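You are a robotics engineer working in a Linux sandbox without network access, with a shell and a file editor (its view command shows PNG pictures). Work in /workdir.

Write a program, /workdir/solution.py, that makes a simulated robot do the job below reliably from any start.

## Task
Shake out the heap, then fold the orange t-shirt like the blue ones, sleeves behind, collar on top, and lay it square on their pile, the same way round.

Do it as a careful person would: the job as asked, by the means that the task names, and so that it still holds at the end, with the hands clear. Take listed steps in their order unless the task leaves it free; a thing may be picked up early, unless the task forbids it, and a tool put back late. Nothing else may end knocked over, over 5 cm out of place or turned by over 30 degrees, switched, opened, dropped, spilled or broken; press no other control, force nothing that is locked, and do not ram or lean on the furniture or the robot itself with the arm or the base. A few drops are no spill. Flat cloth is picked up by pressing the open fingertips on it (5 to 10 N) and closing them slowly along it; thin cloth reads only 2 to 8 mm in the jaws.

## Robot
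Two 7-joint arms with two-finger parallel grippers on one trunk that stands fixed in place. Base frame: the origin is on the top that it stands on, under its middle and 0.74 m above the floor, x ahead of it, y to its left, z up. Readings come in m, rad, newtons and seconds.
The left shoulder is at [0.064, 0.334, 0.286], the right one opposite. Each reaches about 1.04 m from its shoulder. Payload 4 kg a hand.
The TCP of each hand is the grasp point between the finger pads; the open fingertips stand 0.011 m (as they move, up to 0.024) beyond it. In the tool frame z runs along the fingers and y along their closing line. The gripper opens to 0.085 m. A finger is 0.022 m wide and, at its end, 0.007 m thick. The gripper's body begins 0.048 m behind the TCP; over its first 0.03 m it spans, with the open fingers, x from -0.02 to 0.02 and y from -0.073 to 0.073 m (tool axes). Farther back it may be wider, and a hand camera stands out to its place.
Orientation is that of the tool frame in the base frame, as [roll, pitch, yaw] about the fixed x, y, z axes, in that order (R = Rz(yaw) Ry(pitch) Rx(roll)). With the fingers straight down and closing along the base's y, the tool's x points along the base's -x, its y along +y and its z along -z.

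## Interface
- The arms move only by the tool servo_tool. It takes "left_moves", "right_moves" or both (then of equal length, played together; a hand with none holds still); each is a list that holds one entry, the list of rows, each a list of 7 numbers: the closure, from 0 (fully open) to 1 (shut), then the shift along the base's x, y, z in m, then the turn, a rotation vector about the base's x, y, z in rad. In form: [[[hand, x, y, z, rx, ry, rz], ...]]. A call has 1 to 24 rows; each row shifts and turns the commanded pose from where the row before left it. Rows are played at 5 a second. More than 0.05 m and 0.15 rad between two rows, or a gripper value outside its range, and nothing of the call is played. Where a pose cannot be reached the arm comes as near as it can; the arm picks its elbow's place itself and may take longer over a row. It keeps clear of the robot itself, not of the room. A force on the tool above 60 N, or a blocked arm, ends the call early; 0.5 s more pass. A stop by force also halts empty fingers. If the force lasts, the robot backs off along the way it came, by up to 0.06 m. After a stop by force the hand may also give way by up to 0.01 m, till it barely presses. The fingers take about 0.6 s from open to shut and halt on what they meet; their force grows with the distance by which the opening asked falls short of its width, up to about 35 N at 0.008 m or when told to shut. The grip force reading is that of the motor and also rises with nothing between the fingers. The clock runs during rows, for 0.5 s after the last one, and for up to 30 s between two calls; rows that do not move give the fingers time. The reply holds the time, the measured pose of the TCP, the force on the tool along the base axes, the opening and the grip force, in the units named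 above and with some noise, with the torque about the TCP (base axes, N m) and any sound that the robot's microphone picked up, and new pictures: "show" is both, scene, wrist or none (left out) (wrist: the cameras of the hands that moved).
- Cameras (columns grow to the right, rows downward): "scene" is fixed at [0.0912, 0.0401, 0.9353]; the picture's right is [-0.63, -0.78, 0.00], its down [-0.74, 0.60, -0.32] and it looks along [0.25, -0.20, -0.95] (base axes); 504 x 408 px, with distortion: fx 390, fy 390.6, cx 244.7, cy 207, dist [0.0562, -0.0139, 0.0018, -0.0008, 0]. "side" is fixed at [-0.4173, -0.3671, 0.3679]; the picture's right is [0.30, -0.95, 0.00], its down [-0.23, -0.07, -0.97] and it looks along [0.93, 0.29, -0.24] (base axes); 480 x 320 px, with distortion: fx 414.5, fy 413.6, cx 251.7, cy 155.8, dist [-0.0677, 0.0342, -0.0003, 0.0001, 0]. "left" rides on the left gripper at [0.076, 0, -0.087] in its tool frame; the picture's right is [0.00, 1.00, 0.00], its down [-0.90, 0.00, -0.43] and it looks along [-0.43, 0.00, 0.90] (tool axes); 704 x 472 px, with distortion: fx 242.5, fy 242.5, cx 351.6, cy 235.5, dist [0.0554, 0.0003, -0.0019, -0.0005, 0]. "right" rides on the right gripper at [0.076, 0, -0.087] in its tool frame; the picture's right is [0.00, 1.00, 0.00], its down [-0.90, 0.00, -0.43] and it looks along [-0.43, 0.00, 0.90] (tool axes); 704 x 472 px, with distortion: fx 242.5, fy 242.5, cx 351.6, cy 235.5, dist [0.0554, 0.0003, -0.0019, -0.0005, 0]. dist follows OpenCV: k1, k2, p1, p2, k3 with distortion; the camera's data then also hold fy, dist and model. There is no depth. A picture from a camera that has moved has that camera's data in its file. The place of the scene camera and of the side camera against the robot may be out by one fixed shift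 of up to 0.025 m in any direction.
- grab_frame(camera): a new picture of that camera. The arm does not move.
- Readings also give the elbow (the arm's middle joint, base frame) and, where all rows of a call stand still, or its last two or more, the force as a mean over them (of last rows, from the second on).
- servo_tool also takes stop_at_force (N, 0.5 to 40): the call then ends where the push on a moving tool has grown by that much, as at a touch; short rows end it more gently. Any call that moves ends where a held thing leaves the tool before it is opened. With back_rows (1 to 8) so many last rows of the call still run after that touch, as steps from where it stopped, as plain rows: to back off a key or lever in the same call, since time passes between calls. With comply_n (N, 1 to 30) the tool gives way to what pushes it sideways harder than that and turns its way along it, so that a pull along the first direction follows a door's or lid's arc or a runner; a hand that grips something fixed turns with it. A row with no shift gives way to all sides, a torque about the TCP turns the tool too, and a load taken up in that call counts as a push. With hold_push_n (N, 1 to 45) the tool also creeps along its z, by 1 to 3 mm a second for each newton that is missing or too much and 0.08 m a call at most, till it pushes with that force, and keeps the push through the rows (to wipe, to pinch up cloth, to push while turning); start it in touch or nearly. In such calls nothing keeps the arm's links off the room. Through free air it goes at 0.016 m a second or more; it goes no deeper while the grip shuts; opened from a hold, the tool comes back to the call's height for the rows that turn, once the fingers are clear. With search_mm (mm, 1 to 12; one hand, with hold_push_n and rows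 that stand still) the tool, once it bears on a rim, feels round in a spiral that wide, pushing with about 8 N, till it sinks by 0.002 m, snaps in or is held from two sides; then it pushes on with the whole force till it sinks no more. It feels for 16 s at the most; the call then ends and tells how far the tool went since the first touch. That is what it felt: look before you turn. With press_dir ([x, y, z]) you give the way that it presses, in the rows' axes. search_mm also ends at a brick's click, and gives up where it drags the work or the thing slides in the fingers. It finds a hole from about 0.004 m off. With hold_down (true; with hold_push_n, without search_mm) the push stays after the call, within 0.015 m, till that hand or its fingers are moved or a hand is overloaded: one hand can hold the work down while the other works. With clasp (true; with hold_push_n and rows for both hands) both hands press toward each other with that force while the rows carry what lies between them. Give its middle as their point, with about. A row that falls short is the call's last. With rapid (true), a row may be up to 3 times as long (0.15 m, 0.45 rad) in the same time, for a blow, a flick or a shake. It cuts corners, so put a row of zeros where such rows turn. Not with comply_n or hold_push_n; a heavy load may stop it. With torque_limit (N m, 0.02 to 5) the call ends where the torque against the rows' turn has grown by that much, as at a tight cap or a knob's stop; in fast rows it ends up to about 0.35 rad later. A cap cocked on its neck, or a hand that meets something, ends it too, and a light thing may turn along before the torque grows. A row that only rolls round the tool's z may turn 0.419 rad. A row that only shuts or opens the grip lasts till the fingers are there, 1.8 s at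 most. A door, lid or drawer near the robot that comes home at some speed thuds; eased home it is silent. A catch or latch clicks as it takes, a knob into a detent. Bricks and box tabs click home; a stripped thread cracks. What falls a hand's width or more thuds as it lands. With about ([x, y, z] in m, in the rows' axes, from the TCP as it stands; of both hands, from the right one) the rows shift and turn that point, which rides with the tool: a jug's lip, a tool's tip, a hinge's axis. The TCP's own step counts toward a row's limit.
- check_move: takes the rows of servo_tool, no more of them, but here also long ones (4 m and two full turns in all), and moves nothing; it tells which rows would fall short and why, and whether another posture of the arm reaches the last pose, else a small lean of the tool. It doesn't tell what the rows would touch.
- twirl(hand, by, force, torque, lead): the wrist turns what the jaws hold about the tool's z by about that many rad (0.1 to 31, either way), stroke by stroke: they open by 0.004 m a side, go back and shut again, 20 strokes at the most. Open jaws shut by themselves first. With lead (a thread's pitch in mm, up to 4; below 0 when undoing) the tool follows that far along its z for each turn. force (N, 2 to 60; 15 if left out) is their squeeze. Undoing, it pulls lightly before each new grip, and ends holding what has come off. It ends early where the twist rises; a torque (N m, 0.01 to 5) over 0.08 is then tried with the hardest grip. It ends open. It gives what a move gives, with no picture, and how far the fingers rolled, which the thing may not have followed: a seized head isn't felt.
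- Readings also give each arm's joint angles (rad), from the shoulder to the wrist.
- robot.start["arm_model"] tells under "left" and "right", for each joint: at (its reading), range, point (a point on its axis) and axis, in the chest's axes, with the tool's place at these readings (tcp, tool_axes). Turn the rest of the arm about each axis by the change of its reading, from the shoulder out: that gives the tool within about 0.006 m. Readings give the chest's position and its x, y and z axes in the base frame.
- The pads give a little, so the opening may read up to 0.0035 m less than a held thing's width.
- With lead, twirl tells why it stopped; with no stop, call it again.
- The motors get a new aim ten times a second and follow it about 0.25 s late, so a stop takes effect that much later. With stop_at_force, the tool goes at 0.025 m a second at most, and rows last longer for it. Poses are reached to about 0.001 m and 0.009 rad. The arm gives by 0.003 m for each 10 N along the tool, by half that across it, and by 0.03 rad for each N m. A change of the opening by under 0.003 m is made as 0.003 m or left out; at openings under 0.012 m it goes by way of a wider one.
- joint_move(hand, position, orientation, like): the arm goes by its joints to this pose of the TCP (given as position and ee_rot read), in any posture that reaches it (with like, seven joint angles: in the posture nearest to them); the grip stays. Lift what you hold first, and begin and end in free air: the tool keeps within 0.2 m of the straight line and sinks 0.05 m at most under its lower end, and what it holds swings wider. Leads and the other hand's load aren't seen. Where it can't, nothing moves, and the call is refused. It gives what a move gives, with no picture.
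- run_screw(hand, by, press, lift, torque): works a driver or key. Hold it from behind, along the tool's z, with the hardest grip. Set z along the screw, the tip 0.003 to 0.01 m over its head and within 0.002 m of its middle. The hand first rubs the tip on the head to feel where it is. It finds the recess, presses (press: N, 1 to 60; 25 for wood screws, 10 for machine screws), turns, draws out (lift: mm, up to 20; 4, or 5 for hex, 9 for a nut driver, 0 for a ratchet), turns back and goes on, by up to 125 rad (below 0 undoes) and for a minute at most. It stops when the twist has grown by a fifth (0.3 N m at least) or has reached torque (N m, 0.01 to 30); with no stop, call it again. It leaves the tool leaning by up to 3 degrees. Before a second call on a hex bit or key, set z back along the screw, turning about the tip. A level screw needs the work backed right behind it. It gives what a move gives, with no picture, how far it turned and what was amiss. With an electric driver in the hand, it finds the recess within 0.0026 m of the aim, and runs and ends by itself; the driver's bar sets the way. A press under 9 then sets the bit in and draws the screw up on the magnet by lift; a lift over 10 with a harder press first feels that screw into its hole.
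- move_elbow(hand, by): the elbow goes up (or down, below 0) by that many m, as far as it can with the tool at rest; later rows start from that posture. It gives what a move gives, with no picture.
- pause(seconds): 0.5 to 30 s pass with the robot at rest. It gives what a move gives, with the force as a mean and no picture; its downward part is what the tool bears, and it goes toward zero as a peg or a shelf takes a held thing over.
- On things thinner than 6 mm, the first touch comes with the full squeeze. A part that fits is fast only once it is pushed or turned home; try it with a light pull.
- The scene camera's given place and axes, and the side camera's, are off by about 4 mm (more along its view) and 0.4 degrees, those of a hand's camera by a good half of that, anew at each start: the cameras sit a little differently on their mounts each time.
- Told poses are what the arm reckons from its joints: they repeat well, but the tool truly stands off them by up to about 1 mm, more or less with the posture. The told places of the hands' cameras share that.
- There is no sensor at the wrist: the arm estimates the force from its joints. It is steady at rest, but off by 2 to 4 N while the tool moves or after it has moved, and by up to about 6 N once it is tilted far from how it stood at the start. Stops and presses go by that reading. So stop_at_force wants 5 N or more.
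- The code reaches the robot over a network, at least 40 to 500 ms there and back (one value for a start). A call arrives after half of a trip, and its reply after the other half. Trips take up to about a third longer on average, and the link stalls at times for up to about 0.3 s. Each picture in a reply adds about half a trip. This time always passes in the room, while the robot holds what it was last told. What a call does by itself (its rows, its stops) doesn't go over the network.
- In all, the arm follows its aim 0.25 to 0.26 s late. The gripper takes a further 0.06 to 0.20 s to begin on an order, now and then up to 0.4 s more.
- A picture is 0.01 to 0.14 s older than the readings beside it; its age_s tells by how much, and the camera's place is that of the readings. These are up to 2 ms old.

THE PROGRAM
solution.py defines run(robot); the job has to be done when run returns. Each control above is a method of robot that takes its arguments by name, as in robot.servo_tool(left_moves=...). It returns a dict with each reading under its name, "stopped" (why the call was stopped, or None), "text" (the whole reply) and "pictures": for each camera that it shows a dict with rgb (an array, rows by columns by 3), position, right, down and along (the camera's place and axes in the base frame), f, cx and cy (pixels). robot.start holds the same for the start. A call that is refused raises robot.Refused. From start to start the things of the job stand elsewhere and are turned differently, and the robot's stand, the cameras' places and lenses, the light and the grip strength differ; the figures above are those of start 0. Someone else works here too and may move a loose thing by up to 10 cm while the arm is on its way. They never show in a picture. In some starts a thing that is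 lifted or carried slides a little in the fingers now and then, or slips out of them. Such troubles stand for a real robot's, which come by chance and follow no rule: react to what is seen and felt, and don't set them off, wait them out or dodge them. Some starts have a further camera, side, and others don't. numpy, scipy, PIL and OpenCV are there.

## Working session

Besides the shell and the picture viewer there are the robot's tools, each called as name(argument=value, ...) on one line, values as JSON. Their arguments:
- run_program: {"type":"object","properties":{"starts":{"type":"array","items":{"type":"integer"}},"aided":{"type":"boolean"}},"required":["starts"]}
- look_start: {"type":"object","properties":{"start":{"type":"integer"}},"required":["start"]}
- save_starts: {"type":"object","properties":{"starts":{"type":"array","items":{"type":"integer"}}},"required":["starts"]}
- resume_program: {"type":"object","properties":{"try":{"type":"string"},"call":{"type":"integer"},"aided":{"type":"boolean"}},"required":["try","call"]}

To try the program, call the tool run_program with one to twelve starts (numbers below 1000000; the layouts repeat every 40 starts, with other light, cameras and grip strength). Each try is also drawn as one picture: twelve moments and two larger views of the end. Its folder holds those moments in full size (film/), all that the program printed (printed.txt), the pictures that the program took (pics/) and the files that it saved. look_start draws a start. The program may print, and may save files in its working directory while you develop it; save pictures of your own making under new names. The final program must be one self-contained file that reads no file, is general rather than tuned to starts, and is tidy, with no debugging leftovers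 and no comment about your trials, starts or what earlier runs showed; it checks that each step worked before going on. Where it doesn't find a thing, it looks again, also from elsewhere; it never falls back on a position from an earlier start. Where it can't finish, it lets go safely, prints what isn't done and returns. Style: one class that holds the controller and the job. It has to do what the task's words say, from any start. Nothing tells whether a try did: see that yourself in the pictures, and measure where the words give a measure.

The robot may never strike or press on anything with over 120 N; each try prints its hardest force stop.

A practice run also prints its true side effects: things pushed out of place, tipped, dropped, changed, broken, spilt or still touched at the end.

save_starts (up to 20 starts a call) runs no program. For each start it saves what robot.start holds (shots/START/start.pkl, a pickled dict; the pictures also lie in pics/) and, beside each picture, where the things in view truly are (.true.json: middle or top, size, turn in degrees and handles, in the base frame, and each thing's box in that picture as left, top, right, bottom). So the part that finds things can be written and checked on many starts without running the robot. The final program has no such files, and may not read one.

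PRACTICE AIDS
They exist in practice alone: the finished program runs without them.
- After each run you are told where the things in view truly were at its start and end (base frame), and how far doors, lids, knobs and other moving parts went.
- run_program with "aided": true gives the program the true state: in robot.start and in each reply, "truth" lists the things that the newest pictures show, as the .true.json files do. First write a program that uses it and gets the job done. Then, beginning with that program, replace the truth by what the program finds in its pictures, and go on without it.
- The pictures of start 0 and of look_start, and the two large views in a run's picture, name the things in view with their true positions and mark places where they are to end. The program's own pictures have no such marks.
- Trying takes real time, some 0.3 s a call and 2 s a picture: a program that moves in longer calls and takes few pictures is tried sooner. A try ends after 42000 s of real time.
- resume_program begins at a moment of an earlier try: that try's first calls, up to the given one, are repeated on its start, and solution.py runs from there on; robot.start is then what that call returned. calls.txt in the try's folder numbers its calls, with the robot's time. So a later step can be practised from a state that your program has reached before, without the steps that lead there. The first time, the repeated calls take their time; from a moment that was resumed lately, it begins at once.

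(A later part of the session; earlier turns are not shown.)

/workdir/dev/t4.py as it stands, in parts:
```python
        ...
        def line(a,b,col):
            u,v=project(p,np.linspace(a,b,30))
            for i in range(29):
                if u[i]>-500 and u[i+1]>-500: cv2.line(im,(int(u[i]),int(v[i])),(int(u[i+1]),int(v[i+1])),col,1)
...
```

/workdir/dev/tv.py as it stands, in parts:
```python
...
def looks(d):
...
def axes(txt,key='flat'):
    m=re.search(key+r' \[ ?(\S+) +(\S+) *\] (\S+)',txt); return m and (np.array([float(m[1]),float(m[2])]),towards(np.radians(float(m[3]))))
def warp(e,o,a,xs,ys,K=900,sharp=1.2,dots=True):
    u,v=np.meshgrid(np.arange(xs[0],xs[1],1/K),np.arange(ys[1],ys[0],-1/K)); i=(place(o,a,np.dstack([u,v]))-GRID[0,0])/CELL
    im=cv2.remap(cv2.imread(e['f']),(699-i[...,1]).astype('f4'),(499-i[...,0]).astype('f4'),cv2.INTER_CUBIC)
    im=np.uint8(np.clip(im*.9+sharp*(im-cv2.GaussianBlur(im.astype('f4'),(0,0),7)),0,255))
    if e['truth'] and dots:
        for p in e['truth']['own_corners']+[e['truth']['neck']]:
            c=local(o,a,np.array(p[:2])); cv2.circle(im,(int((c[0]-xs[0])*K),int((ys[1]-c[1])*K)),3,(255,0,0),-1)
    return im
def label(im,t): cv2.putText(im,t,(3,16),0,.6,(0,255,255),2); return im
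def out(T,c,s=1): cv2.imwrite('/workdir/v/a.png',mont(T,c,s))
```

```bash
cd /workdir; ls runs | tr '\n' ' ' | cut -c1-3000; echo; ls runs/008_start32 | tr '\n' ' '; echo; cat dev/e4.py | head -150
```

```text
003_start10 004_start0 004_start1 004_start13 004_start17 004_start2 004_start24 004_start3 004_start31 004_start39 004_start5 004_start7 004_start9 005_start10 005_start13 005_start17 005_start2 005_start24 005_start25 005_start30 005_start32 005_start33 005_start34 005_start5 005_start64 007_start112 007_start152 007_start192 007_start232 007_start272 007_start312 007_start352 007_start392 007_start432 007_start472 007_start512 007_start72 008_start112 008_start152 008_start192 008_start232 008_start272 008_start312 008_start352 008_start392 008_start432 008_start472 008_start512 008_start72 009_start0 009_start1 009_start12 009_start13 009_start2 009_start20 009_start29 009_start3 009_start32 009_start34 009_start39 009_start6 010_start1 010_start10 010_start14 010_start15 010_start17 010_start19 010_start25 010_start32 010_start34 010_start36 010_start4 010_start9 011_start1001 011_start1004 011_start1007 011_start1009 011_start1010 011_start1014 011_start1015 011_start1019 011_start1020 011_start1027 011_start1032 011_start1036 012_start2001 012_start2004 012_start2007 012_start2012 012_start2013 012_start2015 012_start2018 012_start2020 012_start2022 012_start2027 012_start2029 012_start2030 013_start3000 013_start3003 013_start3005 013_start3006 013_start3008 013_start3011 013_start3016 013_start3017 013_start3018 013_start3021 013_start3026 013_start3036 014_start4001 014_start4002 014_start4006 014_start4008 014_start4009 014_start4012 014_start4014 014_start4018 014_start4023 014_start4024 014_start4031 014_start4036 mock_start0 mock_start12 mock_start18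 mock_start20 mock_start24 mock_start29 mock_start32 mock_start36 mock_start4 mock_start7 mock_start9 


MOCK = False
VAR = {0.0146: "HO.a", 0.0446: "HO.b", 0.0848: "HO.side", 0.0787: "HO.d", 0.0587: "CO.a", 0.0934: "CO.drag", 0.0644: "CO.carry", 0.0559: "UL.a", 0.0234: "FU.a", 0.0221: "CO.fold", 0.0568: "HO.c", 0.0168: "UL.low"}
class Exp(Base2):
    edge = 0.61
    def park(self, h): return np.array([0.36, 0.5 if h == "left" else -0.5, 0.33])
    def near_yaw(self, h, p, a, fixed=False):
        hd = ang(p[:2] - SH[h]); return hd + (np.clip(wrap(a - hd), -2.7, 2.7) if fixed else wrap(2 * (a - hd)) / 2)
    def look(self, c, tag, h="right"):
        p = np.array([min(c[0] + 0.06, 0.45), c[1], 0.42]); o = OTHER[h]
        up = lambda k: W(np.r_[self.pos(k)[:2], max(0.2, self.pos(k)[2])])
        self.fast({h: [up(h), W(p, 0.0, 0, lean=(0, 0))], o: [up(o), W(self.park(o), 0.0, 0, lean=(0, 0))]})
        self.rows({h: [[0] * 7]})
        im = top(self.snap(h)[0], 0.005 if h == "right" else 0.055); self.save(im, tag); self.say("looked " + tag)
        for k in (h, o):
            if abs(self.last[k + "_joint angles"][2]) > 0.3: self.posture(k, self.pos(k), 0.0)
        m = orange(im); white = (im.min(-1) > 0.8 * im.max(-1)) & (im.min(-1) > 170) & (cv2.dilate(m.astype("u1"), np.ones((41, 41))) > 0)
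        return blob((m | white) & (GX < self.edge), c)
    def film(self, tag):
        if time.time() - self.t0 > 9000: raise RuntimeError("out of time")
        if MOCK: self.robot.shot(tag)
        else: self.save(self.snap("side")[0]["rgb"], "s" + tag)
        self.say(tag)
    def pinch(self, at, w=0.06, fixed=False, lean=None, inward=None, z=0.0, still=0.0):
        """still = 1: the inner finger stays at the given point"""
        at = {h: (np.array(g[:2]), self.near_yaw(h, g, a, fixed)) for h, (g, a) in at.items()}
        L = {h: vec(a) * (lean or 0) for h, (g, a) in at.items()}
        for tries in range(3):
            t = lean or 0; z0, z1 = z + (reachout(w) + 0.002) * np.cos(t) + .008 * np.sin(t), z + 0.0255 * np.cos(t) + .008 * np.sin(t)
            off = {h: vec(a) * .022 * np.sin(t) for h, (g, a) in at.items()}
            out = {h: -perp(vec(a)) * np.sign(perp(vec(a)) @ inward[h]) * still * w / 2 for h, (g, a) in at.items()}
            if not tries: self.fast({h: [W(np.r_[g + out[h] + off[h], 0.13], a, closure(w), lean=L[h])] for h, (g, a) in at.items()})
            self.path({h: [W(np.r_[g + out[h] + off[h], z + 0.05], a, closure(w)), W(np.r_[g + out[h] + off[h], z0], n=2)] + [W(np.r_[g + off[h] + out[h] * (1 - k / 5) + vec(a) * 0.0008 * (-1) ** k, z0 + (z1 - z0) * np.sqrt(k / 5)], g=closure(w * (1 - k / 5))) for k in range(1, 6)] + [W(np.r_[g + off[h], z1], n=2)] for h, (g, a) in at.items()})
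            if self.last["stopped"]: self.path({h: [W(np.r_[g, z1 + .004], a, 1, 4)] for h, (g, a) in at.items()})
            self.say(f"pinched w{w} still {still}")
            if self.view:
                for h, p in zip(at, self.snap(*at)): self.save(p["rgb"][100:420, 190:510], "p" + h[0])
            at = {h: (g + inward[h] * (0.008 if not still or tries else 0), a) for h, (g, a) in at.items() if self.last[h + "_grip_width"] < 0.0012}
            if not at: break
            w = min(0.08, w + 0.012); still = 0; self.log("EMPTY", list(at))
            self.path({h: [W(np.r_[self.pos(h)[:2], z + 0.05], g=closure(w), n=3)] for h in at})
    def release(self, hands=HANDS, away=(0, 0), w=0.03):
        self.path({h: [W(self.pos(h) + [0, 0, 0.004], g=closure(w), n=3), W(self.pos(h) + np.r_[np.array(away) * .6, 0.012], n=2), W(self.pos(h) + np.r_[away, 0.07])] for h in hands})
    def lay2(self, span, drop, end, d, tag, shake=False):
        n = perp(d) * np.sign(d[0]); side = {"left": 1, "right": -1}
        def P(h, back, z): return np.r_[end - d * back + side[h] * n * span / 2, z]
        turn = wrap(ang(n) - ang(self.pos("left") - self.pos("right")))
        self.go({h: [W(np.r_[self.pos(h)[:2], 0.08]), W(P(h, drop + 0.02, drop + 0.08), self.yaw(h) + turn)] for h in HANDS}); self.say("hang")
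        if shake: self.go({h: [W(P(h, drop + 0.02, drop + z)) for z in (.15, .05, .15, .07)] for h in HANDS}, step=0.12, turn=0.4, rapid=True)
        self.film("hang")
        self.go({h: [W(P(h, drop - 0.08, drop - 0.03)), W(P(h, 0.04, 0.06)), W(P(h, 0, 0.032))] for h in HANDS})
        self.release(w=0.04); self.say("laid")
        return self.look(end - d * drop / 2, tag)
    def corner(self, pts, k, inset=0.022):
        near = pts[np.linalg.norm(pts - k, axis=1) < 0.06]
        out = unit(k - near.mean(0))
        return k - inset * out, ang(out)
    def tips(self, pts, pair, inset):
        K = np.array(self.truth["own_corners"])[:, :2]
        g = [self.corner(pts, k, inset) for k in sorted([K[i] for i in pair], key=lambda k: -k[1])]
        self.pinch(dict(zip(HANDS, g)), inward={h: -vec(a[1]) for h, a in zip(HANDS, g)})
        return np.linalg.norm(g[0][0] - g[1][0])
    def flatten(self):
        self.view = False; c = np.array([0.371, -0.108])
        for h in HANDS: self.posture(h, self.park(h), 0.0)
        pts = self.look(c, "heap")
        k = np.array(self.truth["own_corners"][3][:2]); c = pts.mean(0)
        tip = pts[np.argmax(np.linalg.norm(pts - c, axis=1) - 2 * np.maximum(np.linalg.norm(pts - k, axis=1) - .05, 0))]
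        h, o, s, mid = "right", "left", -1, np.array([0.36, -0.108])
        g = self.corner(pts, tip, 0.016); self.pinch({h: g}, .05, inward={h: -vec(g[1])})
        def P(y, z): return np.r_[mid + [0, s * y], z]
        for it in range(5):
            self.go({h: [W(np.r_[self.pos(h)[:2], 0.15]), W(P(-0.2, 0.53), self.near_yaw(h, P(0, 0), self.yaw(h)) if it == 0 else None)]})
            if it != 1: self.go({h: [W(P(-0.2, z)) for z in (.42, .54, .42, .52)]}, step=0.13, turn=0.4, rapid=True)
            self.go({h: [W(P(-0.1, 0.38)), W(P(0.17, 0.08)), W(P(0.21, 0.055))], o: [W(), W(np.r_[0.42, mid[1] - s * 0.23, 0.3], 0.0, 0), W()]})
            im = top(self.snap(o)[0], 0.005); self.save(im, "rope"); self.say("rope")
            pts = blob(orange(im) & (GX < self.edge), mid); d = np.linalg.norm(pts - self.pos(h)[:2], axis=1)
            if self.last[h + "_grip_width"] < .0012: self.log("LOST"); self.path({h: [W(self.pos(h) + [0, 0, .1], g=0)]}); d *= .5
            g = self.corner(pts, pts[np.argmax(d)], .018)
            span = d.max() - .018; self.log("span", span)
            if span < .2: self.release([h], w=.05); self.fast({h: [W(self.park(h), 0.0, 0)]})
            self.pinch({o: g}, .05, inward={o: -vec(g[1])})
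            if span > 0.365: break
            if span >= .2: self.release([h], w=.05); self.fast({h: [W(np.r_[self.pos(h)[:2], .25], g=0), W(self.park(h), 0.0)]})
            h, o, s = o, h, -s
        pts = self.lay2(span + 0.035, 0.27, np.array([0.51, mid[1]]), np.array([1.0, 0]), "diam", True)
        for it in range(4):
            K = np.array(self.truth["own_corners"])[:, :2]; cont = cv2.convexHull(pts.astype("f4"))
            depth = [cv2.pointPolygonTest(cont, tuple(map(float, k)), True) for k in K]; self.log("depth", np.round(depth, 3))
            if max(depth[:2]) < (0.025 if it == 0 else 0.07) and np.linalg.norm(K[0] - K[1]) > 0.2:
                self.tips(pts, (0, 1), 0.016)
                far = (K[1, 1] > K[0, 1]) != self.v.startswith("FU")
                if self.v.startswith("FU"): far = far
                self.far = far
                pts = self.lay2(0.292, 0.40, np.array([0.185, -0.08] if far else [0.585, -0.1]), -vec(-.14) if far else vec(-.1), "flat", it > 1)
                if self.truth["lies_open"] > 0.8: break
            else:
                d = self.tips(pts, (2, 3), 0.022)
                pts = self.lay2(max(0.41, d), 0.3, np.array([0.54, mid[1]]), np.array([1.0, 0]), "sleeves", True)
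        return pts
    def frame(self, pts, ey):
        """shirt's axes from its outline"""
        ey = unit(ey)
        for it in range(2):
            Q = np.c_[pts @ -perp(ey), pts @ ey]; y0 = np.percentile(Q[:, 1], 1); L = np.percentile(Q[:, 1], 99.5) - y0
            ys = np.linspace(.04, .21 if L > .3 and np.ptp(Q[:, 0]) > .27 else L - .05, 8); m = [(lambda x: (x.min() + x.max()) / 2)(Q[abs(Q[:, 1] - y0 - y) < .004, 0]) for y in ys]
            k, b = np.polyfit(ys, m, 1)
            if it == 0: ey = unit(ey - perp(ey) * np.clip(k, -.15, .15))
        self.ey, self.ex = ey, -perp(ey); self.O = self.ex * np.mean(m) + ey * y0
        return self.local(pts)
    def local(self, pts): return np.c_[(pts - self.O) @ self.ex, (pts - self.O) @ self.ey]
    def P(self, x, y, z): return np.r_[self.O + self.ex * x + self.ey * y, z]
    def relook(self, tag, y=0.21): 
        pts = self.look(self.P(0, y, 0)[:2], tag); self.pts = pts
        if MOCK: self.robot.film.append(self.robot.topview())
        Q = self.local(pts); self.log("  extent", Q.min(0).round(3), Q.max(0).round(3)); return Q
    def xs(self, Q, y): x = Q[abs(Q[:, 1] - y) < .008, 0]; return x.min(), x.max()
    def ys(self, Q, x): y = Q[abs(Q[:, 0] - x) < .008, 1]; return y.min(), y.max()
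    def along(self, a, b):
        """hands for two points on a line that runs away from the robot"""
        pa, pb = self.P(*a, 0), self.P(*b, 0); near, far = (a, b) if pa[0] < pb[0] else (b, a)
        return {"left": near, "right": far} if min(pa, pb, key=lambda p: p[0])[1] < -0.06 else {"right": near, "left": far}
    def across(self, a, b): return dict(zip(HANDS, sorted((a, b), key=lambda q: -self.P(*q, 0)[1])))
    def side(self, Q, s, f, w, inset, k, pitch, still):
        i = (s + 1) // 2; xe = self.xs(Q, 0.035)[i]; xm = self.xs(Q, 0.15)[i]
        hem = (xe - s * inset, self.ys(Q, xe - s * .025)[0] + 0.02)
        U = Q[Q[:, 1] > .2]; t = U[np.argmax(U @ [s * .93, .37])]; y = t[1] - 0.024; sl = (self.xs(Q, y)[i] - s * inset, y)
        K = self.along(hem, sl); line = xm - s * (0.157 - f - (1 - still) * w * .3); self.log("side", s, np.round(hem, 3), np.round(sl, 3), line)
        self.pinch({h: (self.P(*q, 0), ang(self.ey)) for h, q in K.items()}, w, inward={h: -s * self.ex for h in K}, still=still)
        self.go({h: [W(self.P(line + (x - line) * np.cos(a), y, .026 + abs(x - line) * k * np.sin(a) + .014 * a / np.pi), lean=-s * self.ex * pitch * a / np.pi) for a in np.linspace(0, np.pi, 9)[1:]] for h, (x, y) in K.items()})
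        self.film("side"); self.release(away=-s * self.ex * 0.012)
        return self.relook("side")
    def under(self, Q, s, f):
        i = (s + 1) // 2; line = self.xs(Q, 0.15)[i] - s * (0.157 - f); lo, hi = self.ys(Q, line)
        K = self.along((line, lo + .02), (line, hi - .025))
        self.pinch({h: (self.P(*q, 0), ang(self.ey)) for h, q in K.items()}, .05, inward={h: -s * self.ex for h in K})
        self.go({h: [W(self.P(x - s * dx, y, z), n=2) for dx, z in ((.02, .07), (.08, .15), (.12, .18), (.08, .14), (.03, .07), (-.01, .036))] for h, (x, y) in K.items()})
        self.film("under"); self.release(); return self.relook("under")
    def ends(self, Q, end, inset, xin, w, lean=0.15, across=False, still=1):
        """pinch two corners of the low (0) or high (1) end"""
        sg = 1 if end else -1; yb = self.ys(Q, np.median(Q[:, 0]))[end] - sg * 0.05; lo, hi = self.xs(Q, yb)
        K = self.across(*[(x, self.ys(Q, x + (np.sign((lo + hi) / 2 - x) * .015 if across else 0))[end] - sg * inset) for x in (lo + xin, hi - xin)])
        out = {h: self.ex * np.sign(q[0] - (lo + hi) / 2) for h, q in K.items()}; self.log("ends", {h: np.round(q, 3) for h, q in K.items()})
        if across: self.pinch({h: (self.P(*q, 0), 0.0 + wrap(2 * ang(self.ey)) / 2) for h, q in K.items()}, w, inward={h: -out[h] for h in K}, still=still); self.leans = {h: np.zeros(2) for h in HANDS}
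        else: self.pinch({h: (self.P(*q, 0), ang(out[h])) for h, q in K.items()}, w, True, lean, inward={h: -sg * self.ey for h in K}, still=still)
        return K, {h: o * lean for h, o in out.items()}
    def half(self, K, L, y1, k, pitch):
        y0 = np.mean([q[1] for q in K.values()]); d = self.ey * np.sign(y1 - y0)
        self.go({h: [W(self.P(x, (y0 + y1) / 2 + (y0 - y1) / 2 * np.cos(a) + (y - y0) * (1 - a / np.pi), .026 + k * np.sin(a) + .022 * a / np.pi), lean=L[h] + d * pitch * a / np.pi) for a in np.linspace(0, np.pi, 15)[1:]] for h, (x, y) in K.items()})
        self.film("half"); self.release(away=d * 0.012)
        return self.relook("half", y1 + (y0 - y1) / 4)ls: cannot access 'runs/008_start32': No such file or directory
```

```bash
cd /workdir; sed -n 150,260p dev/e4.py | cut -c1-330; for d in runs/008_start*; do echo $d $(head -3 $d/log.txt | grep -oE "(HO|CO|UL|FU)\.[a-z]+" | head -1) $(ls $d | grep -E "^m" | tail -12 | tr '\n' ' '); done
```

```text
        return self.relook("half", y1 + (y0 - y1) / 4)
    def G(self, x, y, z): return np.r_[self.pc + self.py * y + perp(self.py) * -x, z]
    def onto(self, L, length, end, d, pitch=0.0, zend=0.088):
        """hang from both hands and drag along d (+1: toward the robot) to the pile's y = end"""
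        a, b = self.pos("left"), self.pos("right"); half = np.linalg.norm(a - b) / 2 + .003; X = {"left": half, "right": -half}
        turn = wrap(ang(self.G(1, 0, 0) - self.G(0, 0, 0)) - ang(a - b)); top = length + .03
        self.go({h: [W(self.pos(h) + [0, 0, .03], n=2), W(self.pos(h) + np.r_[(self.pts.mean(0) - (a + b)[:2] / 2) * 1.2, top + .04], n=7, lean=L[h])] for h in HANDS}); self.film("lift")
        self.go({h: [W(self.G(X[h], end - d * (length + .03), top + .06), self.yaw(h) + turn, n=10), W(n=2)] for h in HANDS}); self.film("over")
        self.go({h: [W(self.G(X[h], end - d * (length + .01), top + .02), n=2), W(self.G(X[h], end - d * length * .55, top * .55 + .045), n=4), W(self.G(X[h], end - d * .03, zend + .012), n=4, lean=L[h] + self.py * d * pitch), W(self.G(X[h], end, zend), n=2)] for h in HANDS})
        self.film("down"); self.release(away=self.py * d * .015, w=.04)
    def fold(self, pts, ey):
        self.view = not MOCK; v = self.v; Q = self.frame(pts, ey); self.log("frame", self.O, self.ey)
        if v.startswith("FU"):
            for s in (1, -1): Q = self.under(Q, s, .092)
        else:
            par = {"HO.a": (.04, .026, .7, .4, 1), "HO.b": (.04, .006, .7, .0, 0), "HO.c": (.03, .026, .9, .4, 1), "HO.d": (.035, .02, .7, 0, 1), "CO.a": (.04, .01, .6, .3, 0), "UL.a": (.03, .02, .8, .3, 1), "HO.side": (.04, .032, .8, .3, 1)}.get(v, (.036, .026, .7, .3, 1))
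            for s in (1, -1): Q = self.side(Q, s, {"HO.b": .1, "HO.d": .1, "UL.a": .1}.get(v, .094), *par)
        Q = self.frame(self.pts, self.ey); top = Q[:, 1].max(); self.log("strip", top, [np.round(self.xs(Q, y), 3) for y in (.03, .12, .21, .3, .36)])
        if v.startswith("HO"):
            dep = {"HO.b": .02, "HO.c": .03}.get(v, .026); K, L = self.ends(Q, 0, dep, .022, .04); y1 = self.ys(Q, .07)[1] - dep - {"HO.a": .012, "HO.d": .02}.get(v, .0)
            Q = self.half(K, L, y1, .12, .25)
            if v == "HO.side": K, L = self.ends(Q, 1, .018, .03, .05, across=True); self.onto(L, .2, .075, 1)
            else:
                dep, w, still = {"HO.a": (.04, .06, 1), "HO.b": (.01, .06, 0), "HO.c": (.03, .05, 1), "HO.d": (.05, .06, 1)}[v]
                K, L = self.ends(Q, 1, dep, .022, w, still=still); self.onto(L, .21 - max(dep, .03), .105 - max(dep, .03), 1, .3)
        if v.startswith("CO"):
            K, L = self.ends(Q, 1, .035, {"CO.a": .038, "CO.drag": .03}.get(v, .024), .05)
            Q = self.half(K, L, .04, {"CO.a": .06, "CO.drag": .09, "CO.fold": .04}.get(v, .14), .25)
            if v == "CO.a": K, L = self.ends(Q, 0, .04, .022, .06); self.onto(L, .17, .065, 1, .3)
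            if v == "CO.fold": K, L = self.ends(Q, 1, .03, .02, .05); self.slide(K, .0)
            if v == "CO.drag":
                s = 1 if self.ex[1] > 0 else -1; lo, hi = self.ys(Q, 0.06 * s); K = self.along(*[(self.xs(Q, y)[(s + 1) // 2] - s * .03, y) for y in (lo + .025, hi - .025)])
                self.pinch({h: (self.P(*q, 0), 0.0) for h, q in K.items()}, .05, inward={h: -s * self.ex for h in K}, still=1); self.slide(K, .0)
            if v == "CO.carry":
                y = (Q[:, 1].min() + Q[:, 1].max()) / 2; lo, hi = self.xs(Q, y); K = self.across((lo + .022, y), (hi - .022, y))
                self.pinch({h: (self.P(*q, 0), 0.0) for h, q in K.items()}, .045, inward={h: -np.sign(q[0]) * self.ex for h, q in K.items()}, still=1); self.slide(K, .06)
        if v.startswith("UL"):
            K, L = self.ends(Q, 1, .035, .03, .05); half = np.linalg.norm(self.pos("left") - self.pos("right")) / 2 + .003; X = {"left": half, "right": -half}; d = 1 if self.far else -1
            turn = wrap(ang(self.G(1, 0, 0) - self.G(0, 0, 0)) - ang(self.pos("left") - self.pos("right")))
            self.go({h: [W(self.pos(h) + [0, 0, .03], n=2), W(self.P(K[h][0], .2, .28), n=7), W(self.P(K[h][0], .1, .48), n=5)] for h in HANDS}); self.film("lift")
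            self.go({h: [W(self.G(X[h], d * .13, .48), self.yaw(h) + turn, n=10), W(n=2)] for h in HANDS}); self.film("over")
            way = ((.12, .44), (0, .34), (-.11, .24), (-.09, .21), (0, .16), (.05, .11), (.07, .088)) if v == "UL.a" else ((.13, .44), (0, .33), (-.13, .23), (-.09, .17), (0, .11), (.07, .09))
            self.go({h: [W(self.G(X[h], d * y, z), n=3) for y, z in way[:3]] for h in HANDS}); self.film("mid")
            self.go({h: [W(self.G(X[h], d * y, z), n=3) for y, z in way[3:]] for h in HANDS}); self.film("down"); self.release(away=self.py * d * .015, w=.04)
        if v.startswith("FU"):
            lo, hi = self.xs(Q, .2); K = self.across((lo + .02, .2), (hi - .02, .2)); out = {h: self.ex * np.sign(q[0] - (lo + hi) / 2) for h, q in K.items()}
            self.pinch({h: (self.P(*q, 0), ang(out[h])) for h, q in K.items()}, .05, True, .15, {h: -o for h, o in out.items()}); d = 1 if self.far else -1
            self.onto({h: o * .15 for h, o in out.items()}, .22, d * .10, d)
        self.look(self.pc, "end", "left")
        if MOCK: self.robot.film.append(self.robot.topview(self.pc))
    def slide(self, K, lift):
        Q = self.local(self.pts); c = (Q.min(0) + Q.max(0)) / 2; sg = -np.sign(self.ey @ self.py); ey = -self.py * sg; ex = -perp(ey); turn = wrap(ang(ey) - ang(self.ey))
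        T = {h: self.pc + ex * (q[0] - c[0]) + ey * (q[1] - c[1]) for h, q in K.items()}; z = .095 + lift
        self.go({h: [W(np.r_[self.pos(h)[:2] + unit(T[h] - self.pos(h)[:2]) * .02, z], n=4), W(np.r_[(self.pos(h)[:2] * .35 + T[h] * .65), z], self.yaw(h) + turn, n=9)] for h in HANDS}); self.film("slide")
        self.go({h: [W(np.r_[T[h], z], n=6), W(np.r_[T[h], .086], n=3)] for h in HANDS}); self.film("down"); self.release(w=.04)
    def job(self):
        self.v = VAR.get(round(self.robot.start["left_position"][1], 4), "HO.a"); self.log("variant", self.v); print(self.v)
        self.pc, self.py = np.array([0.427, 0.242]), vec(np.radians(174))
        pts = self.flatten(); K = np.array(self.truth["own_corners"])[:, :2]
        self.fold(pts, np.array(self.truth["neck"][:2]) - K[:2].mean(0))
def run(robot):
    e = Exp(robot)
    try: e.job()
    except Exception:
        import traceback; e.log(traceback.format_exc()); print("error")
runs/008_start112 HO.b m05_shang.png m06_sleeves.png m07_shang.png m08_flat.png m09_shang.png m10_sleeves.png m11_shang.png m12_sleeves.png m13_pr.png m14_pl.png m15_sside.png m16_side.png
runs/008_start152 HO.side m15_sside.png m16_side.png m17_pl.png m18_pr.png m19_shalf.png m20_half.png m21_pl.png m22_pr.png m23_slift.png m24_sover.png m25_sdown.png m26_end.png
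runs/008_start192 HO.d m05_shang.png m06_flat.png m07_shang.png m08_flat.png m09_shang.png m10_flat.png m11_shang.png m12_flat.png m13_pl.png m14_pr.png m15_sside.png m16_side.png
runs/008_start232 CO.a m15_sside.png m16_side.png m17_pl.png m18_pr.png m19_shalf.png m20_half.png m21_pl.png m22_pr.png m23_slift.png m24_sover.png m25_sdown.png m26_end.png
runs/008_start272 CO.drag m10_pr.png m11_sside.png m12_side.png m13_pr.png m14_pl.png m15_sside.png m16_side.png m17_pl.png m18_pr.png m19_pr.png m20_shalf.png m21_half.png
runs/008_start312 CO.carry m15_sside.png m16_side.png m17_pl.png m18_pr.png m19_pr.png m20_shalf.png m21_half.png m22_pl.png m23_pr.png m24_sslide.png m25_sdown.png m26_end.png
runs/008_start352 UL.a m05_shang.png m06_sleeves.png m07_shang.png m08_sleeves.png m09_shang.png m10_sleeves.png m11_shang.png m12_sleeves.png m13_pl.png m14_pr.png m15_sside.png m16_side.png
runs/008_start392 FU.a m01_heap.png m02_rope.png m03_shang.png m04_diam.png m05_shang.png m06_sleeves.png m07_shang.png m08_flat.png
runs/008_start432 CO.fold m07_shang.png m08_flat.png m09_shang.png m10_flat.png m11_shang.png m12_flat.png m13_pl.png m14_pr.png m15_pl.png m16_pr.png m17_sside.png m18_side.png
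runs/008_start472 HO.c m15_sside.png m16_side.png m17_pl.png m18_pr.png m19_shalf.png m20_half.png m21_pl.png m22_pr.png m23_slift.png m24_sover.png m25_sdown.png m26_end.png
runs/008_start512 UL.low m12_side.png m13_pr.png m14_pl.png m15_sside.png m16_side.png m17_pl.png m18_pr.png m19_slift.png m20_sover.png m21_smid.png m22_sdown.png m23_end.png
runs/008_start72 HO.a m15_sside.png m16_side.png m17_pl.png m18_pr.png m19_shalf.png m20_half.png m21_pl.png m22_pr.png m23_slift.png m24_sover.png m25_sdown.png m26_end.png
```

```bash
cd /workdir; cat > dev/r1.py <<'E'
import cv2, numpy as np, glob, sys
rows=[]
for s in (72,472,152,232,312):
    d=f"runs/008_start{s}"; fs=sorted(glob.glob(d+"/m*.png"))
    pick=[f for f in fs if any(k in f for k in ("_half","slift","sslide","sover","sdown","_end"))]
    pick=[[f for f in fs if "_side" in f][-1]]+pick
    ims=[]
    for f in pick:
        im=cv2.imread(f)
        b=im.astype(int); m=((b[...,2]-b[...,0])>70)&(b[...,2]>b[...,1]+25)
        n,l,st,c=cv2.connectedComponentsWithStats(m.astype('u1'))
        k=1+np.argmax(st[1:,4]) if n>1 else 0
        cx,cy=c[k]; r=int(max(st[k,2],st[k,3])*.62)+10
        im=cv2.getRectSubPix(im,(2*r,2*r),(float(cx),float(cy)))
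        im=cv2.resize(im,(250,250)); cv2.putText(im,f"{s} "+f.split('/')[-1][:-4],(2,12),0,.45,(255,255,255),1); ims.append(im)
    while len(ims)<6: ims.append(np.zeros((250,250,3),'u1'))
    rows.append(np.hstack(ims[:6]))
cv2.imwrite("v/a.png",np.vstack(rows))
E
python3 dev/r1.py; for s in 72 472 152; do tail -12 runs/008_start$s/log.txt | cut -c1-220; done
```

```text
  stopped: stopped in row 4 (left hand): the held thing left the tool; the commanded pose is now the measured one
  SHORT left [ 0.469 -0.063  0.27 ] [ 0.5313 -0.0759  0.1104] [0.909, 0.909, 0.569, 1.19, -0.642, 1.155, -1.627]
  SHORT right [ 0.416 -0.216  0.269] [ 0.4779 -0.2297  0.11  ] [0.346, 0.52, 0.298, 1.918, -0.436, 0.731, -1.552]
   truth {'own_corners': [[0.407, -0.063, 0.008], [0.492, -0.091, 0.009], [0.46, -0.169, 0.038], [0.401, -0.174, 0.141]], 'neck': [0.481, -0.161, 0.18], 'lies_open': 0.16, 'top_z': 0.252}
[192.8 / 3565s] lift l [0.4679, -0.0635, 0.2705] F[-1.6, 0.5, 0.2] w0.0 r [0.4156, -0.217, 0.2694] F[-0.9, -0.1, 1.2] w0.0024
   truth {'own_corners': [[0.508, 0.023, 0.002], [0.534, -0.045, 0.001], [0.54, 0.014, 0.033], [0.533, 0.177, 0.128]], 'neck': [0.557, 0.156, 0.135], 'lies_open': 0.19, 'top_z': 0.243}
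[196.4 / 3678s] over l [0.5706, 0.3116, 0.2601] F[-1.8, -0.9, 0.8] w0.0 r [0.5531, 0.1444, 0.2598] F[-0.1, 0.5, 0.4] w0.0024
   truth {'own_corners': [[0.508, 0.022, 0.002], [0.534, -0.044, 0.001], [0.551, 0.011, 0.021], [0.452, 0.177, 0.055]], 'neck': [0.46, 0.18, 0.059], 'lies_open': 0.23, 'top_z': 0.085}
[200.2 / 3842s] down l [0.3709, 0.3326, 0.0883] F[1.9, 1.4, 0.2] w0.0 r [0.3536, 0.1657, 0.088] F[-0.5, 0.9, 0.6] w0.0024
   truth {'own_corners': [[0.508, 0.022, 0.002], [0.534, -0.044, 0.001], [0.552, 0.012, 0.018], [0.454, 0.176, 0.052]], 'neck': [0.465, 0.177, 0.059], 'lies_open': 0.23, 'top_z': 0.082}
[208.5 / 3895s] looked end l [0.4504, 0.2423, 0.4198] F[-1.6, 0.0, -1.2] w0.0852 r [0.3595, -0.501, 0.3295] F[-0.9, 0.1, 0.3] w0.0848
posture right [-0.52  0.09  0.    1.69  0.    1.36  0.52] [-0.436, 0.086, 0.096, 1.698, -0.009, 1.356, 0.532] 214.7
[187.0 / 3345s] pinched w0.05 still 1 l [0.5665, -0.0558, 0.0295] F[1.6, 2.3, 7.2] w0.0025 r [0.5318, -0.2079, 0.0319] F[4.5, -0.4, 8.6] w0.0032
   truth {'own_corners': [[0.563, -0.193, 0.007], [0.563, -0.072, 0.008], [0.492, -0.06, 0.015], [0.459, -0.208, 0.016]], 'neck': [0.575, -0.134, 0.002], 'lies_open': 0.28, 'top_z': 0.039}
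  SHORT right [ 0.44  -0.191  0.282] [ 0.4381 -0.1917  0.2757] [0.538, 0.218, 0.368, 1.74, -0.243, 1.161, -1.85]
   truth {'own_corners': [[0.477, -0.182, 0.256], [0.47, -0.055, 0.253], [0.49, -0.06, 0.022], [0.456, -0.208, 0.019]], 'neck': [0.575, -0.135, 0.002], 'lies_open': 0.23, 'top_z': 0.265}
[190.8 / 3479s] lift l [0.4734, -0.0393, 0.2742] F[-0.1, 1.9, 3.0] w0.0025 r [0.4381, -0.1917, 0.2757] F[-1.2, 1.1, -1.8] w0.0032
   truth {'own_corners': [[0.595, 0.153, 0.239], [0.568, 0.292, 0.25], [0.604, 0.098, 0.022], [0.455, 0.052, 0.022]], 'neck': [0.576, -0.015, 0.002], 'lies_open': 0.3, 'top_z': 0.259}
[194.9 / 3586s] over l [0.5689, 0.308, 0.2712] F[-0.7, 3.7, 0.5] w0.0025 r [0.5537, 0.1474, 0.27] F[-1.2, 0.7, -0.2] w0.0032
   truth {'own_corners': [[0.36, 0.159, 0.084], [0.364, 0.314, 0.068], [0.594, 0.116, 0.025], [0.453, 0.054, 0.02]], 'neck': [0.583, -0.002, 0.002], 'lies_open': 0.43, 'top_z': 0.092}
[198.6 / 3738s] down l [0.3603, 0.3311, 0.0885] F[0.2, 3.2, 1.4] w0.0025 r [0.3429, 0.1682, 0.0879] F[1.7, 0.4, 0.9] w0.0032
   truth {'own_corners': [[0.343, 0.122, 0.01], [0.364, 0.31, 0.057], [0.594, 0.116, 0.024], [0.453, 0.054, 0.02]], 'neck': [0.583, -0.002, 0.002], 'lies_open': 0.45, 'top_z': 0.091}
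[206.8 / 3832s] looked end l [0.4497, 0.241, 0.4196] F[0.4, 2.9, 0.1] w0.0853 r [0.3597, -0.4998, 0.3308] F[-0.5, 0.5, -0.3] w0.085
posture right [-0.52  0.09  0.    1.69  0.    1.36  0.52] [-0.476, 0.086, 0.044, 1.691, -0.002, 1.363, 0.52] 212.9
[166.9 / 3019s] pinched w0.05 still 1 l [0.58, -0.0788, 0.0278] F[-0.1, 1.8, 5.4] w0.0032 r [0.5465, -0.2104, 0.0265] F[-1.4, -2.0, 1.9] w0.0032
   truth {'own_corners': [[0.532, -0.211, 0.03], [0.576, -0.087, 0.002], [0.49, -0.062, 0.017], [0.501, -0.138, 0.011]], 'neck': [0.573, -0.147, 0.002], 'lies_open': 0.28, 'top_z': 0.056}
   truth {'own_corners': [[0.394, 0.01, 0.039], [0.456, -0.065, 0.261], [0.442, -0.06, 0.185], [0.339, -0.187, 0.141]], 'neck': [0.464, -0.123, 0.251], 'lies_open': 0.15, 'top_z': 0.286}
[170.3 / 3148s] lift l [0.461, -0.0548, 0.2931] F[-0.3, 0.3, 0.9] w0.0032 r [0.428, -0.1852, 0.2942] F[-0.9, -0.5, 0.0] w0.0032
   truth {'own_corners': [[0.548, 0.317, 0.04], [0.585, 0.285, 0.26], [0.57, 0.289, 0.183], [0.491, 0.147, 0.131]], 'neck': [0.6, 0.226, 0.254], 'lies_open': 0.15, 'top_z': 0.283}
[174.2 / 3268s] over l [0.5885, 0.2963, 0.2914] F[-0.8, -0.4, -0.3] w0.0032 r [0.5739, 0.1547, 0.2898] F[-1.0, -1.2, -0.8] w0.0032
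   truth {'own_corners': [[0.531, 0.323, 0.041], [0.358, 0.308, 0.065], [0.41, 0.298, 0.063], [0.431, 0.15, 0.033]], 'neck': [0.365, 0.251, 0.074], 'lies_open': 0.24, 'top_z': 0.1}
[177.4 / 3392s] down l [0.3596, 0.3202, 0.0887] F[0.8, -1.1, 1.7] w0.0032 r [0.3451, 0.1794, 0.0893] F[0.7, -0.8, -0.5] w0.0032
   truth {'own_corners': [[0.531, 0.323, 0.041], [0.33, 0.307, 0.081], [0.411, 0.298, 0.063], [0.431, 0.15, 0.033]], 'neck': [0.319, 0.27, 0.058], 'lies_open': 0.27, 'top_z': 0.098}
[183.2 / 3509s] looked end l [0.4501, 0.2427, 0.4196] F[-0.6, 0.1, 0.1] w0.0852 r [0.3603, -0.4996, 0.3295] F[-0.4, 0.0, -0.9] w0.0852
posture left [ 0.22  0.21  0.    1.26  0.    1.67 -0.22] [0.192, 0.209, -0.033, 1.262, 0.005, 1.67, -0.225] 185.3
posture right [-0.51  0.09  0.    1.69  0.    1.36  0.51] [-0.492, 0.091, 0.026, 1.693, 0.0, 1.36, 0.518] 188.3
```

View /workdir/v/a.png

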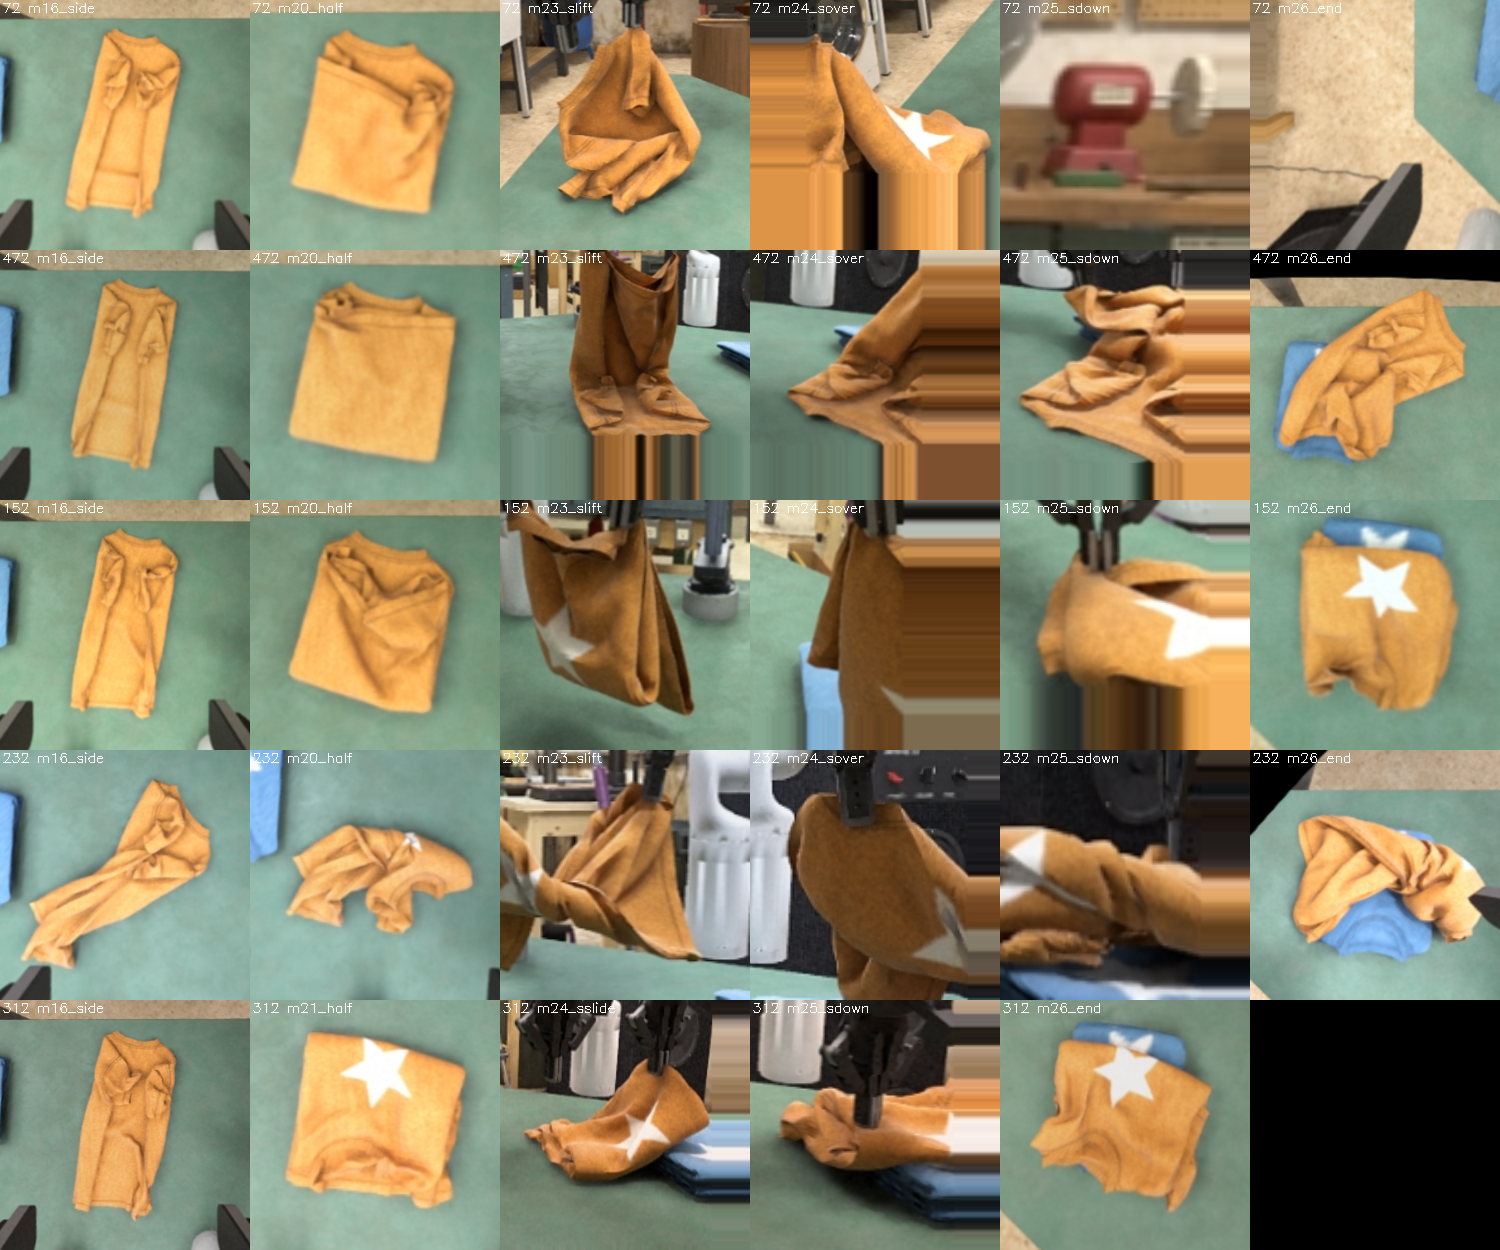

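```bash
cd /workdir/dev; cat tv.py; cat p1.py; ls ../runs/014_start4031
```

```text
"""Top views saved by dbg (m*.png), with their log entries."""
import sys,glob,re,pickle,os; sys.path.insert(0,'/workdir/dev')
from core import *; from mont import mont
def looks(d):
    log=open(d+'/log.txt').read(); ms=list(re.finditer(r'\[(\d+)s \d+ #(\d+)\] looked (\w+)',log))
    fs=[f for f in sorted(glob.glob(d+'/m*.png'),key=lambda f:int(re.search(r'/m(\d+)',f)[1])) if re.search(r'_(heap|rope|flap|diam|sleeves|flat|swap|side|end|again)\.png',f)]
    out=[]
    for i,(m,f) in enumerate(zip(ms,fs)):
        assert m[3] in f,(m[3],f)
        txt=log[m.start():ms[i+1].start() if i+1<len(ms) else None]; t=re.search(r'truth (\{.*?\})',txt)
        P=re.findall(r'pile \[ ?(\S+) +(\S+) *\] (\S+) \[(\S+) +(\S+) *\]',log[:m.start()])[-1]; v=[float(x) for x in P]
        out.append(dict(t=int(m[1]),n=int(m[2]),tag=m[3],f=f,txt=txt,truth=eval(t[1]) if t else None,pile=Pile(np.array(v[:2]),towards(np.radians(v[2])),np.array(v[3:]))))
    return out
def axes(txt,key='flat'):
    m=re.search(key+r' \[ ?(\S+) +(\S+) *\] (\S+)',txt); return m and (np.array([float(m[1]),float(m[2])]),towards(np.radians(float(m[3]))))
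def warp(e,o,a,xs,ys,K=900,sharp=1.2,dots=True):
    u,v=np.meshgrid(np.arange(xs[0],xs[1],1/K),np.arange(ys[1],ys[0],-1/K)); i=(place(o,a,np.dstack([u,v]))-GRID[0,0])/CELL
    im=cv2.remap(cv2.imread(e['f']),(699-i[...,1]).astype('f4'),(499-i[...,0]).astype('f4'),cv2.INTER_CUBIC)
    im=np.uint8(np.clip(im*.9+sharp*(im-cv2.GaussianBlur(im.astype('f4'),(0,0),7)),0,255))
    if e['truth'] and dots:
        for p in e['truth']['own_corners']+[e['truth']['neck']]:
            c=local(o,a,np.array(p[:2])); cv2.circle(im,(int((c[0]-xs[0])*K),int((ys[1]-c[1])*K)),3,(255,0,0),-1)
    return im
def label(im,t): cv2.putText(im,t,(3,16),0,.6,(0,255,255),2); return im
def out(T,c,s=1): cv2.imwrite('/workdir/v/a.png',mont(T,c,s))
"""p1.py run start[:k],...: flat lay and side folds"""
from tv import *
T=[]
for s in sys.argv[2].split(','):
    s,k=(s+':0').split(':')[:2]; L=looks(f'/workdir/runs/{sys.argv[1]}_start{s}')
    i=[i for i,e in enumerate(L) if 'is flat True' in e['txt']][int(k)]; o,a=axes(L[i]['txt'])
    es=[L[i]]+list(itertools.takewhile(lambda e:e['tag']=='side',L[i+1:]))
    if len(es)>4: es=es[:3]+es[-1:]
    row=[label(warp(e,o,a,(-.24,.27),(-.04,.46),850),s+' '+e['tag']) for e in es]; T+=row+[0*row[0]]*(4-len(row))
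out(T,4)
calls.txt
edge.npy
film.png
hist.pkl
log.txt
m01_heap.png
m02_rope.png
m03_flap.png
m04_rope.png
m05_diam.png
m06_sleeves.png
m07_swap.png
m08_flat.png
m09_overl.png
m10_overrawl.png
m11_overr.png
m12_overrawr.png
m13_overl.png
m14_overrawl.png
m15_overr.png
m16_overrawr.png
m17_side.png
m18_side.png
m19_overl.png
m20_overrawl.png
m21_overr.png
m22_overrawr.png
m23_overl.png
m24_overrawl.png
m25_overr.png
m26_overrawr.png
m27_side.png
m28_overl.png
m29_overrawl.png
m30_overl.png
m31_overrawl.png
m32_side.png
m33_shang.png
m34_whangl.png
m35_whangr.png
m36_smid.png
m37_wmidl.png
m38_wmidr.png
m39_sdown.png
m40_end.png
m41_send.png
m42_again.png
m43_rope.png
m44_rope.png
m45_diam.png
printed.txt
solution.py
```

```bash
cd /workdir/dev; cat > r2.py <<'E'
"""r2.py run start[:k],...: strip with pinches, and the end, both with the collar up (the end mirrored)"""
from tv import *
T=[]
for s in sys.argv[2].split(','):
    s,k=(s+':0').split(':')[:2]; L=looks(f'/workdir/runs/{sys.argv[1]}_start{s}')
    i=[i for i,e in enumerate(L) if e['tag']=='end'][int(k)]; e=L[i-1]; o,a=axes(e['txt'],'strip')
    A=label(warp(e,o,a,(-.14,.14),(-.03,.46),1300),s)
    for x in (-.09,0,.09): cv2.line(A,(int((x+.14)*1300),0),(int((x+.14)*1300),25),(255,255,255),1)
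    p=L[i]['pile']; B=warp(L[i],p.centre,p.collar,(-.14,.14),(-.14,.14),1300)
    w,h=p.size/2; cv2.rectangle(B,(int((.14-w)*1300),int((.14-h)*1300)),(int((.14+w)*1300),int((.14+h)*1300)),(255,255,255),1)
    T.append(np.vstack([A[:,:364],B[:,::-1][:,:364]]))
out(T,len(T))
E
python3 r2.py 014 4031,4023:1,4018,4012,4009
```

```text
(no output)
```

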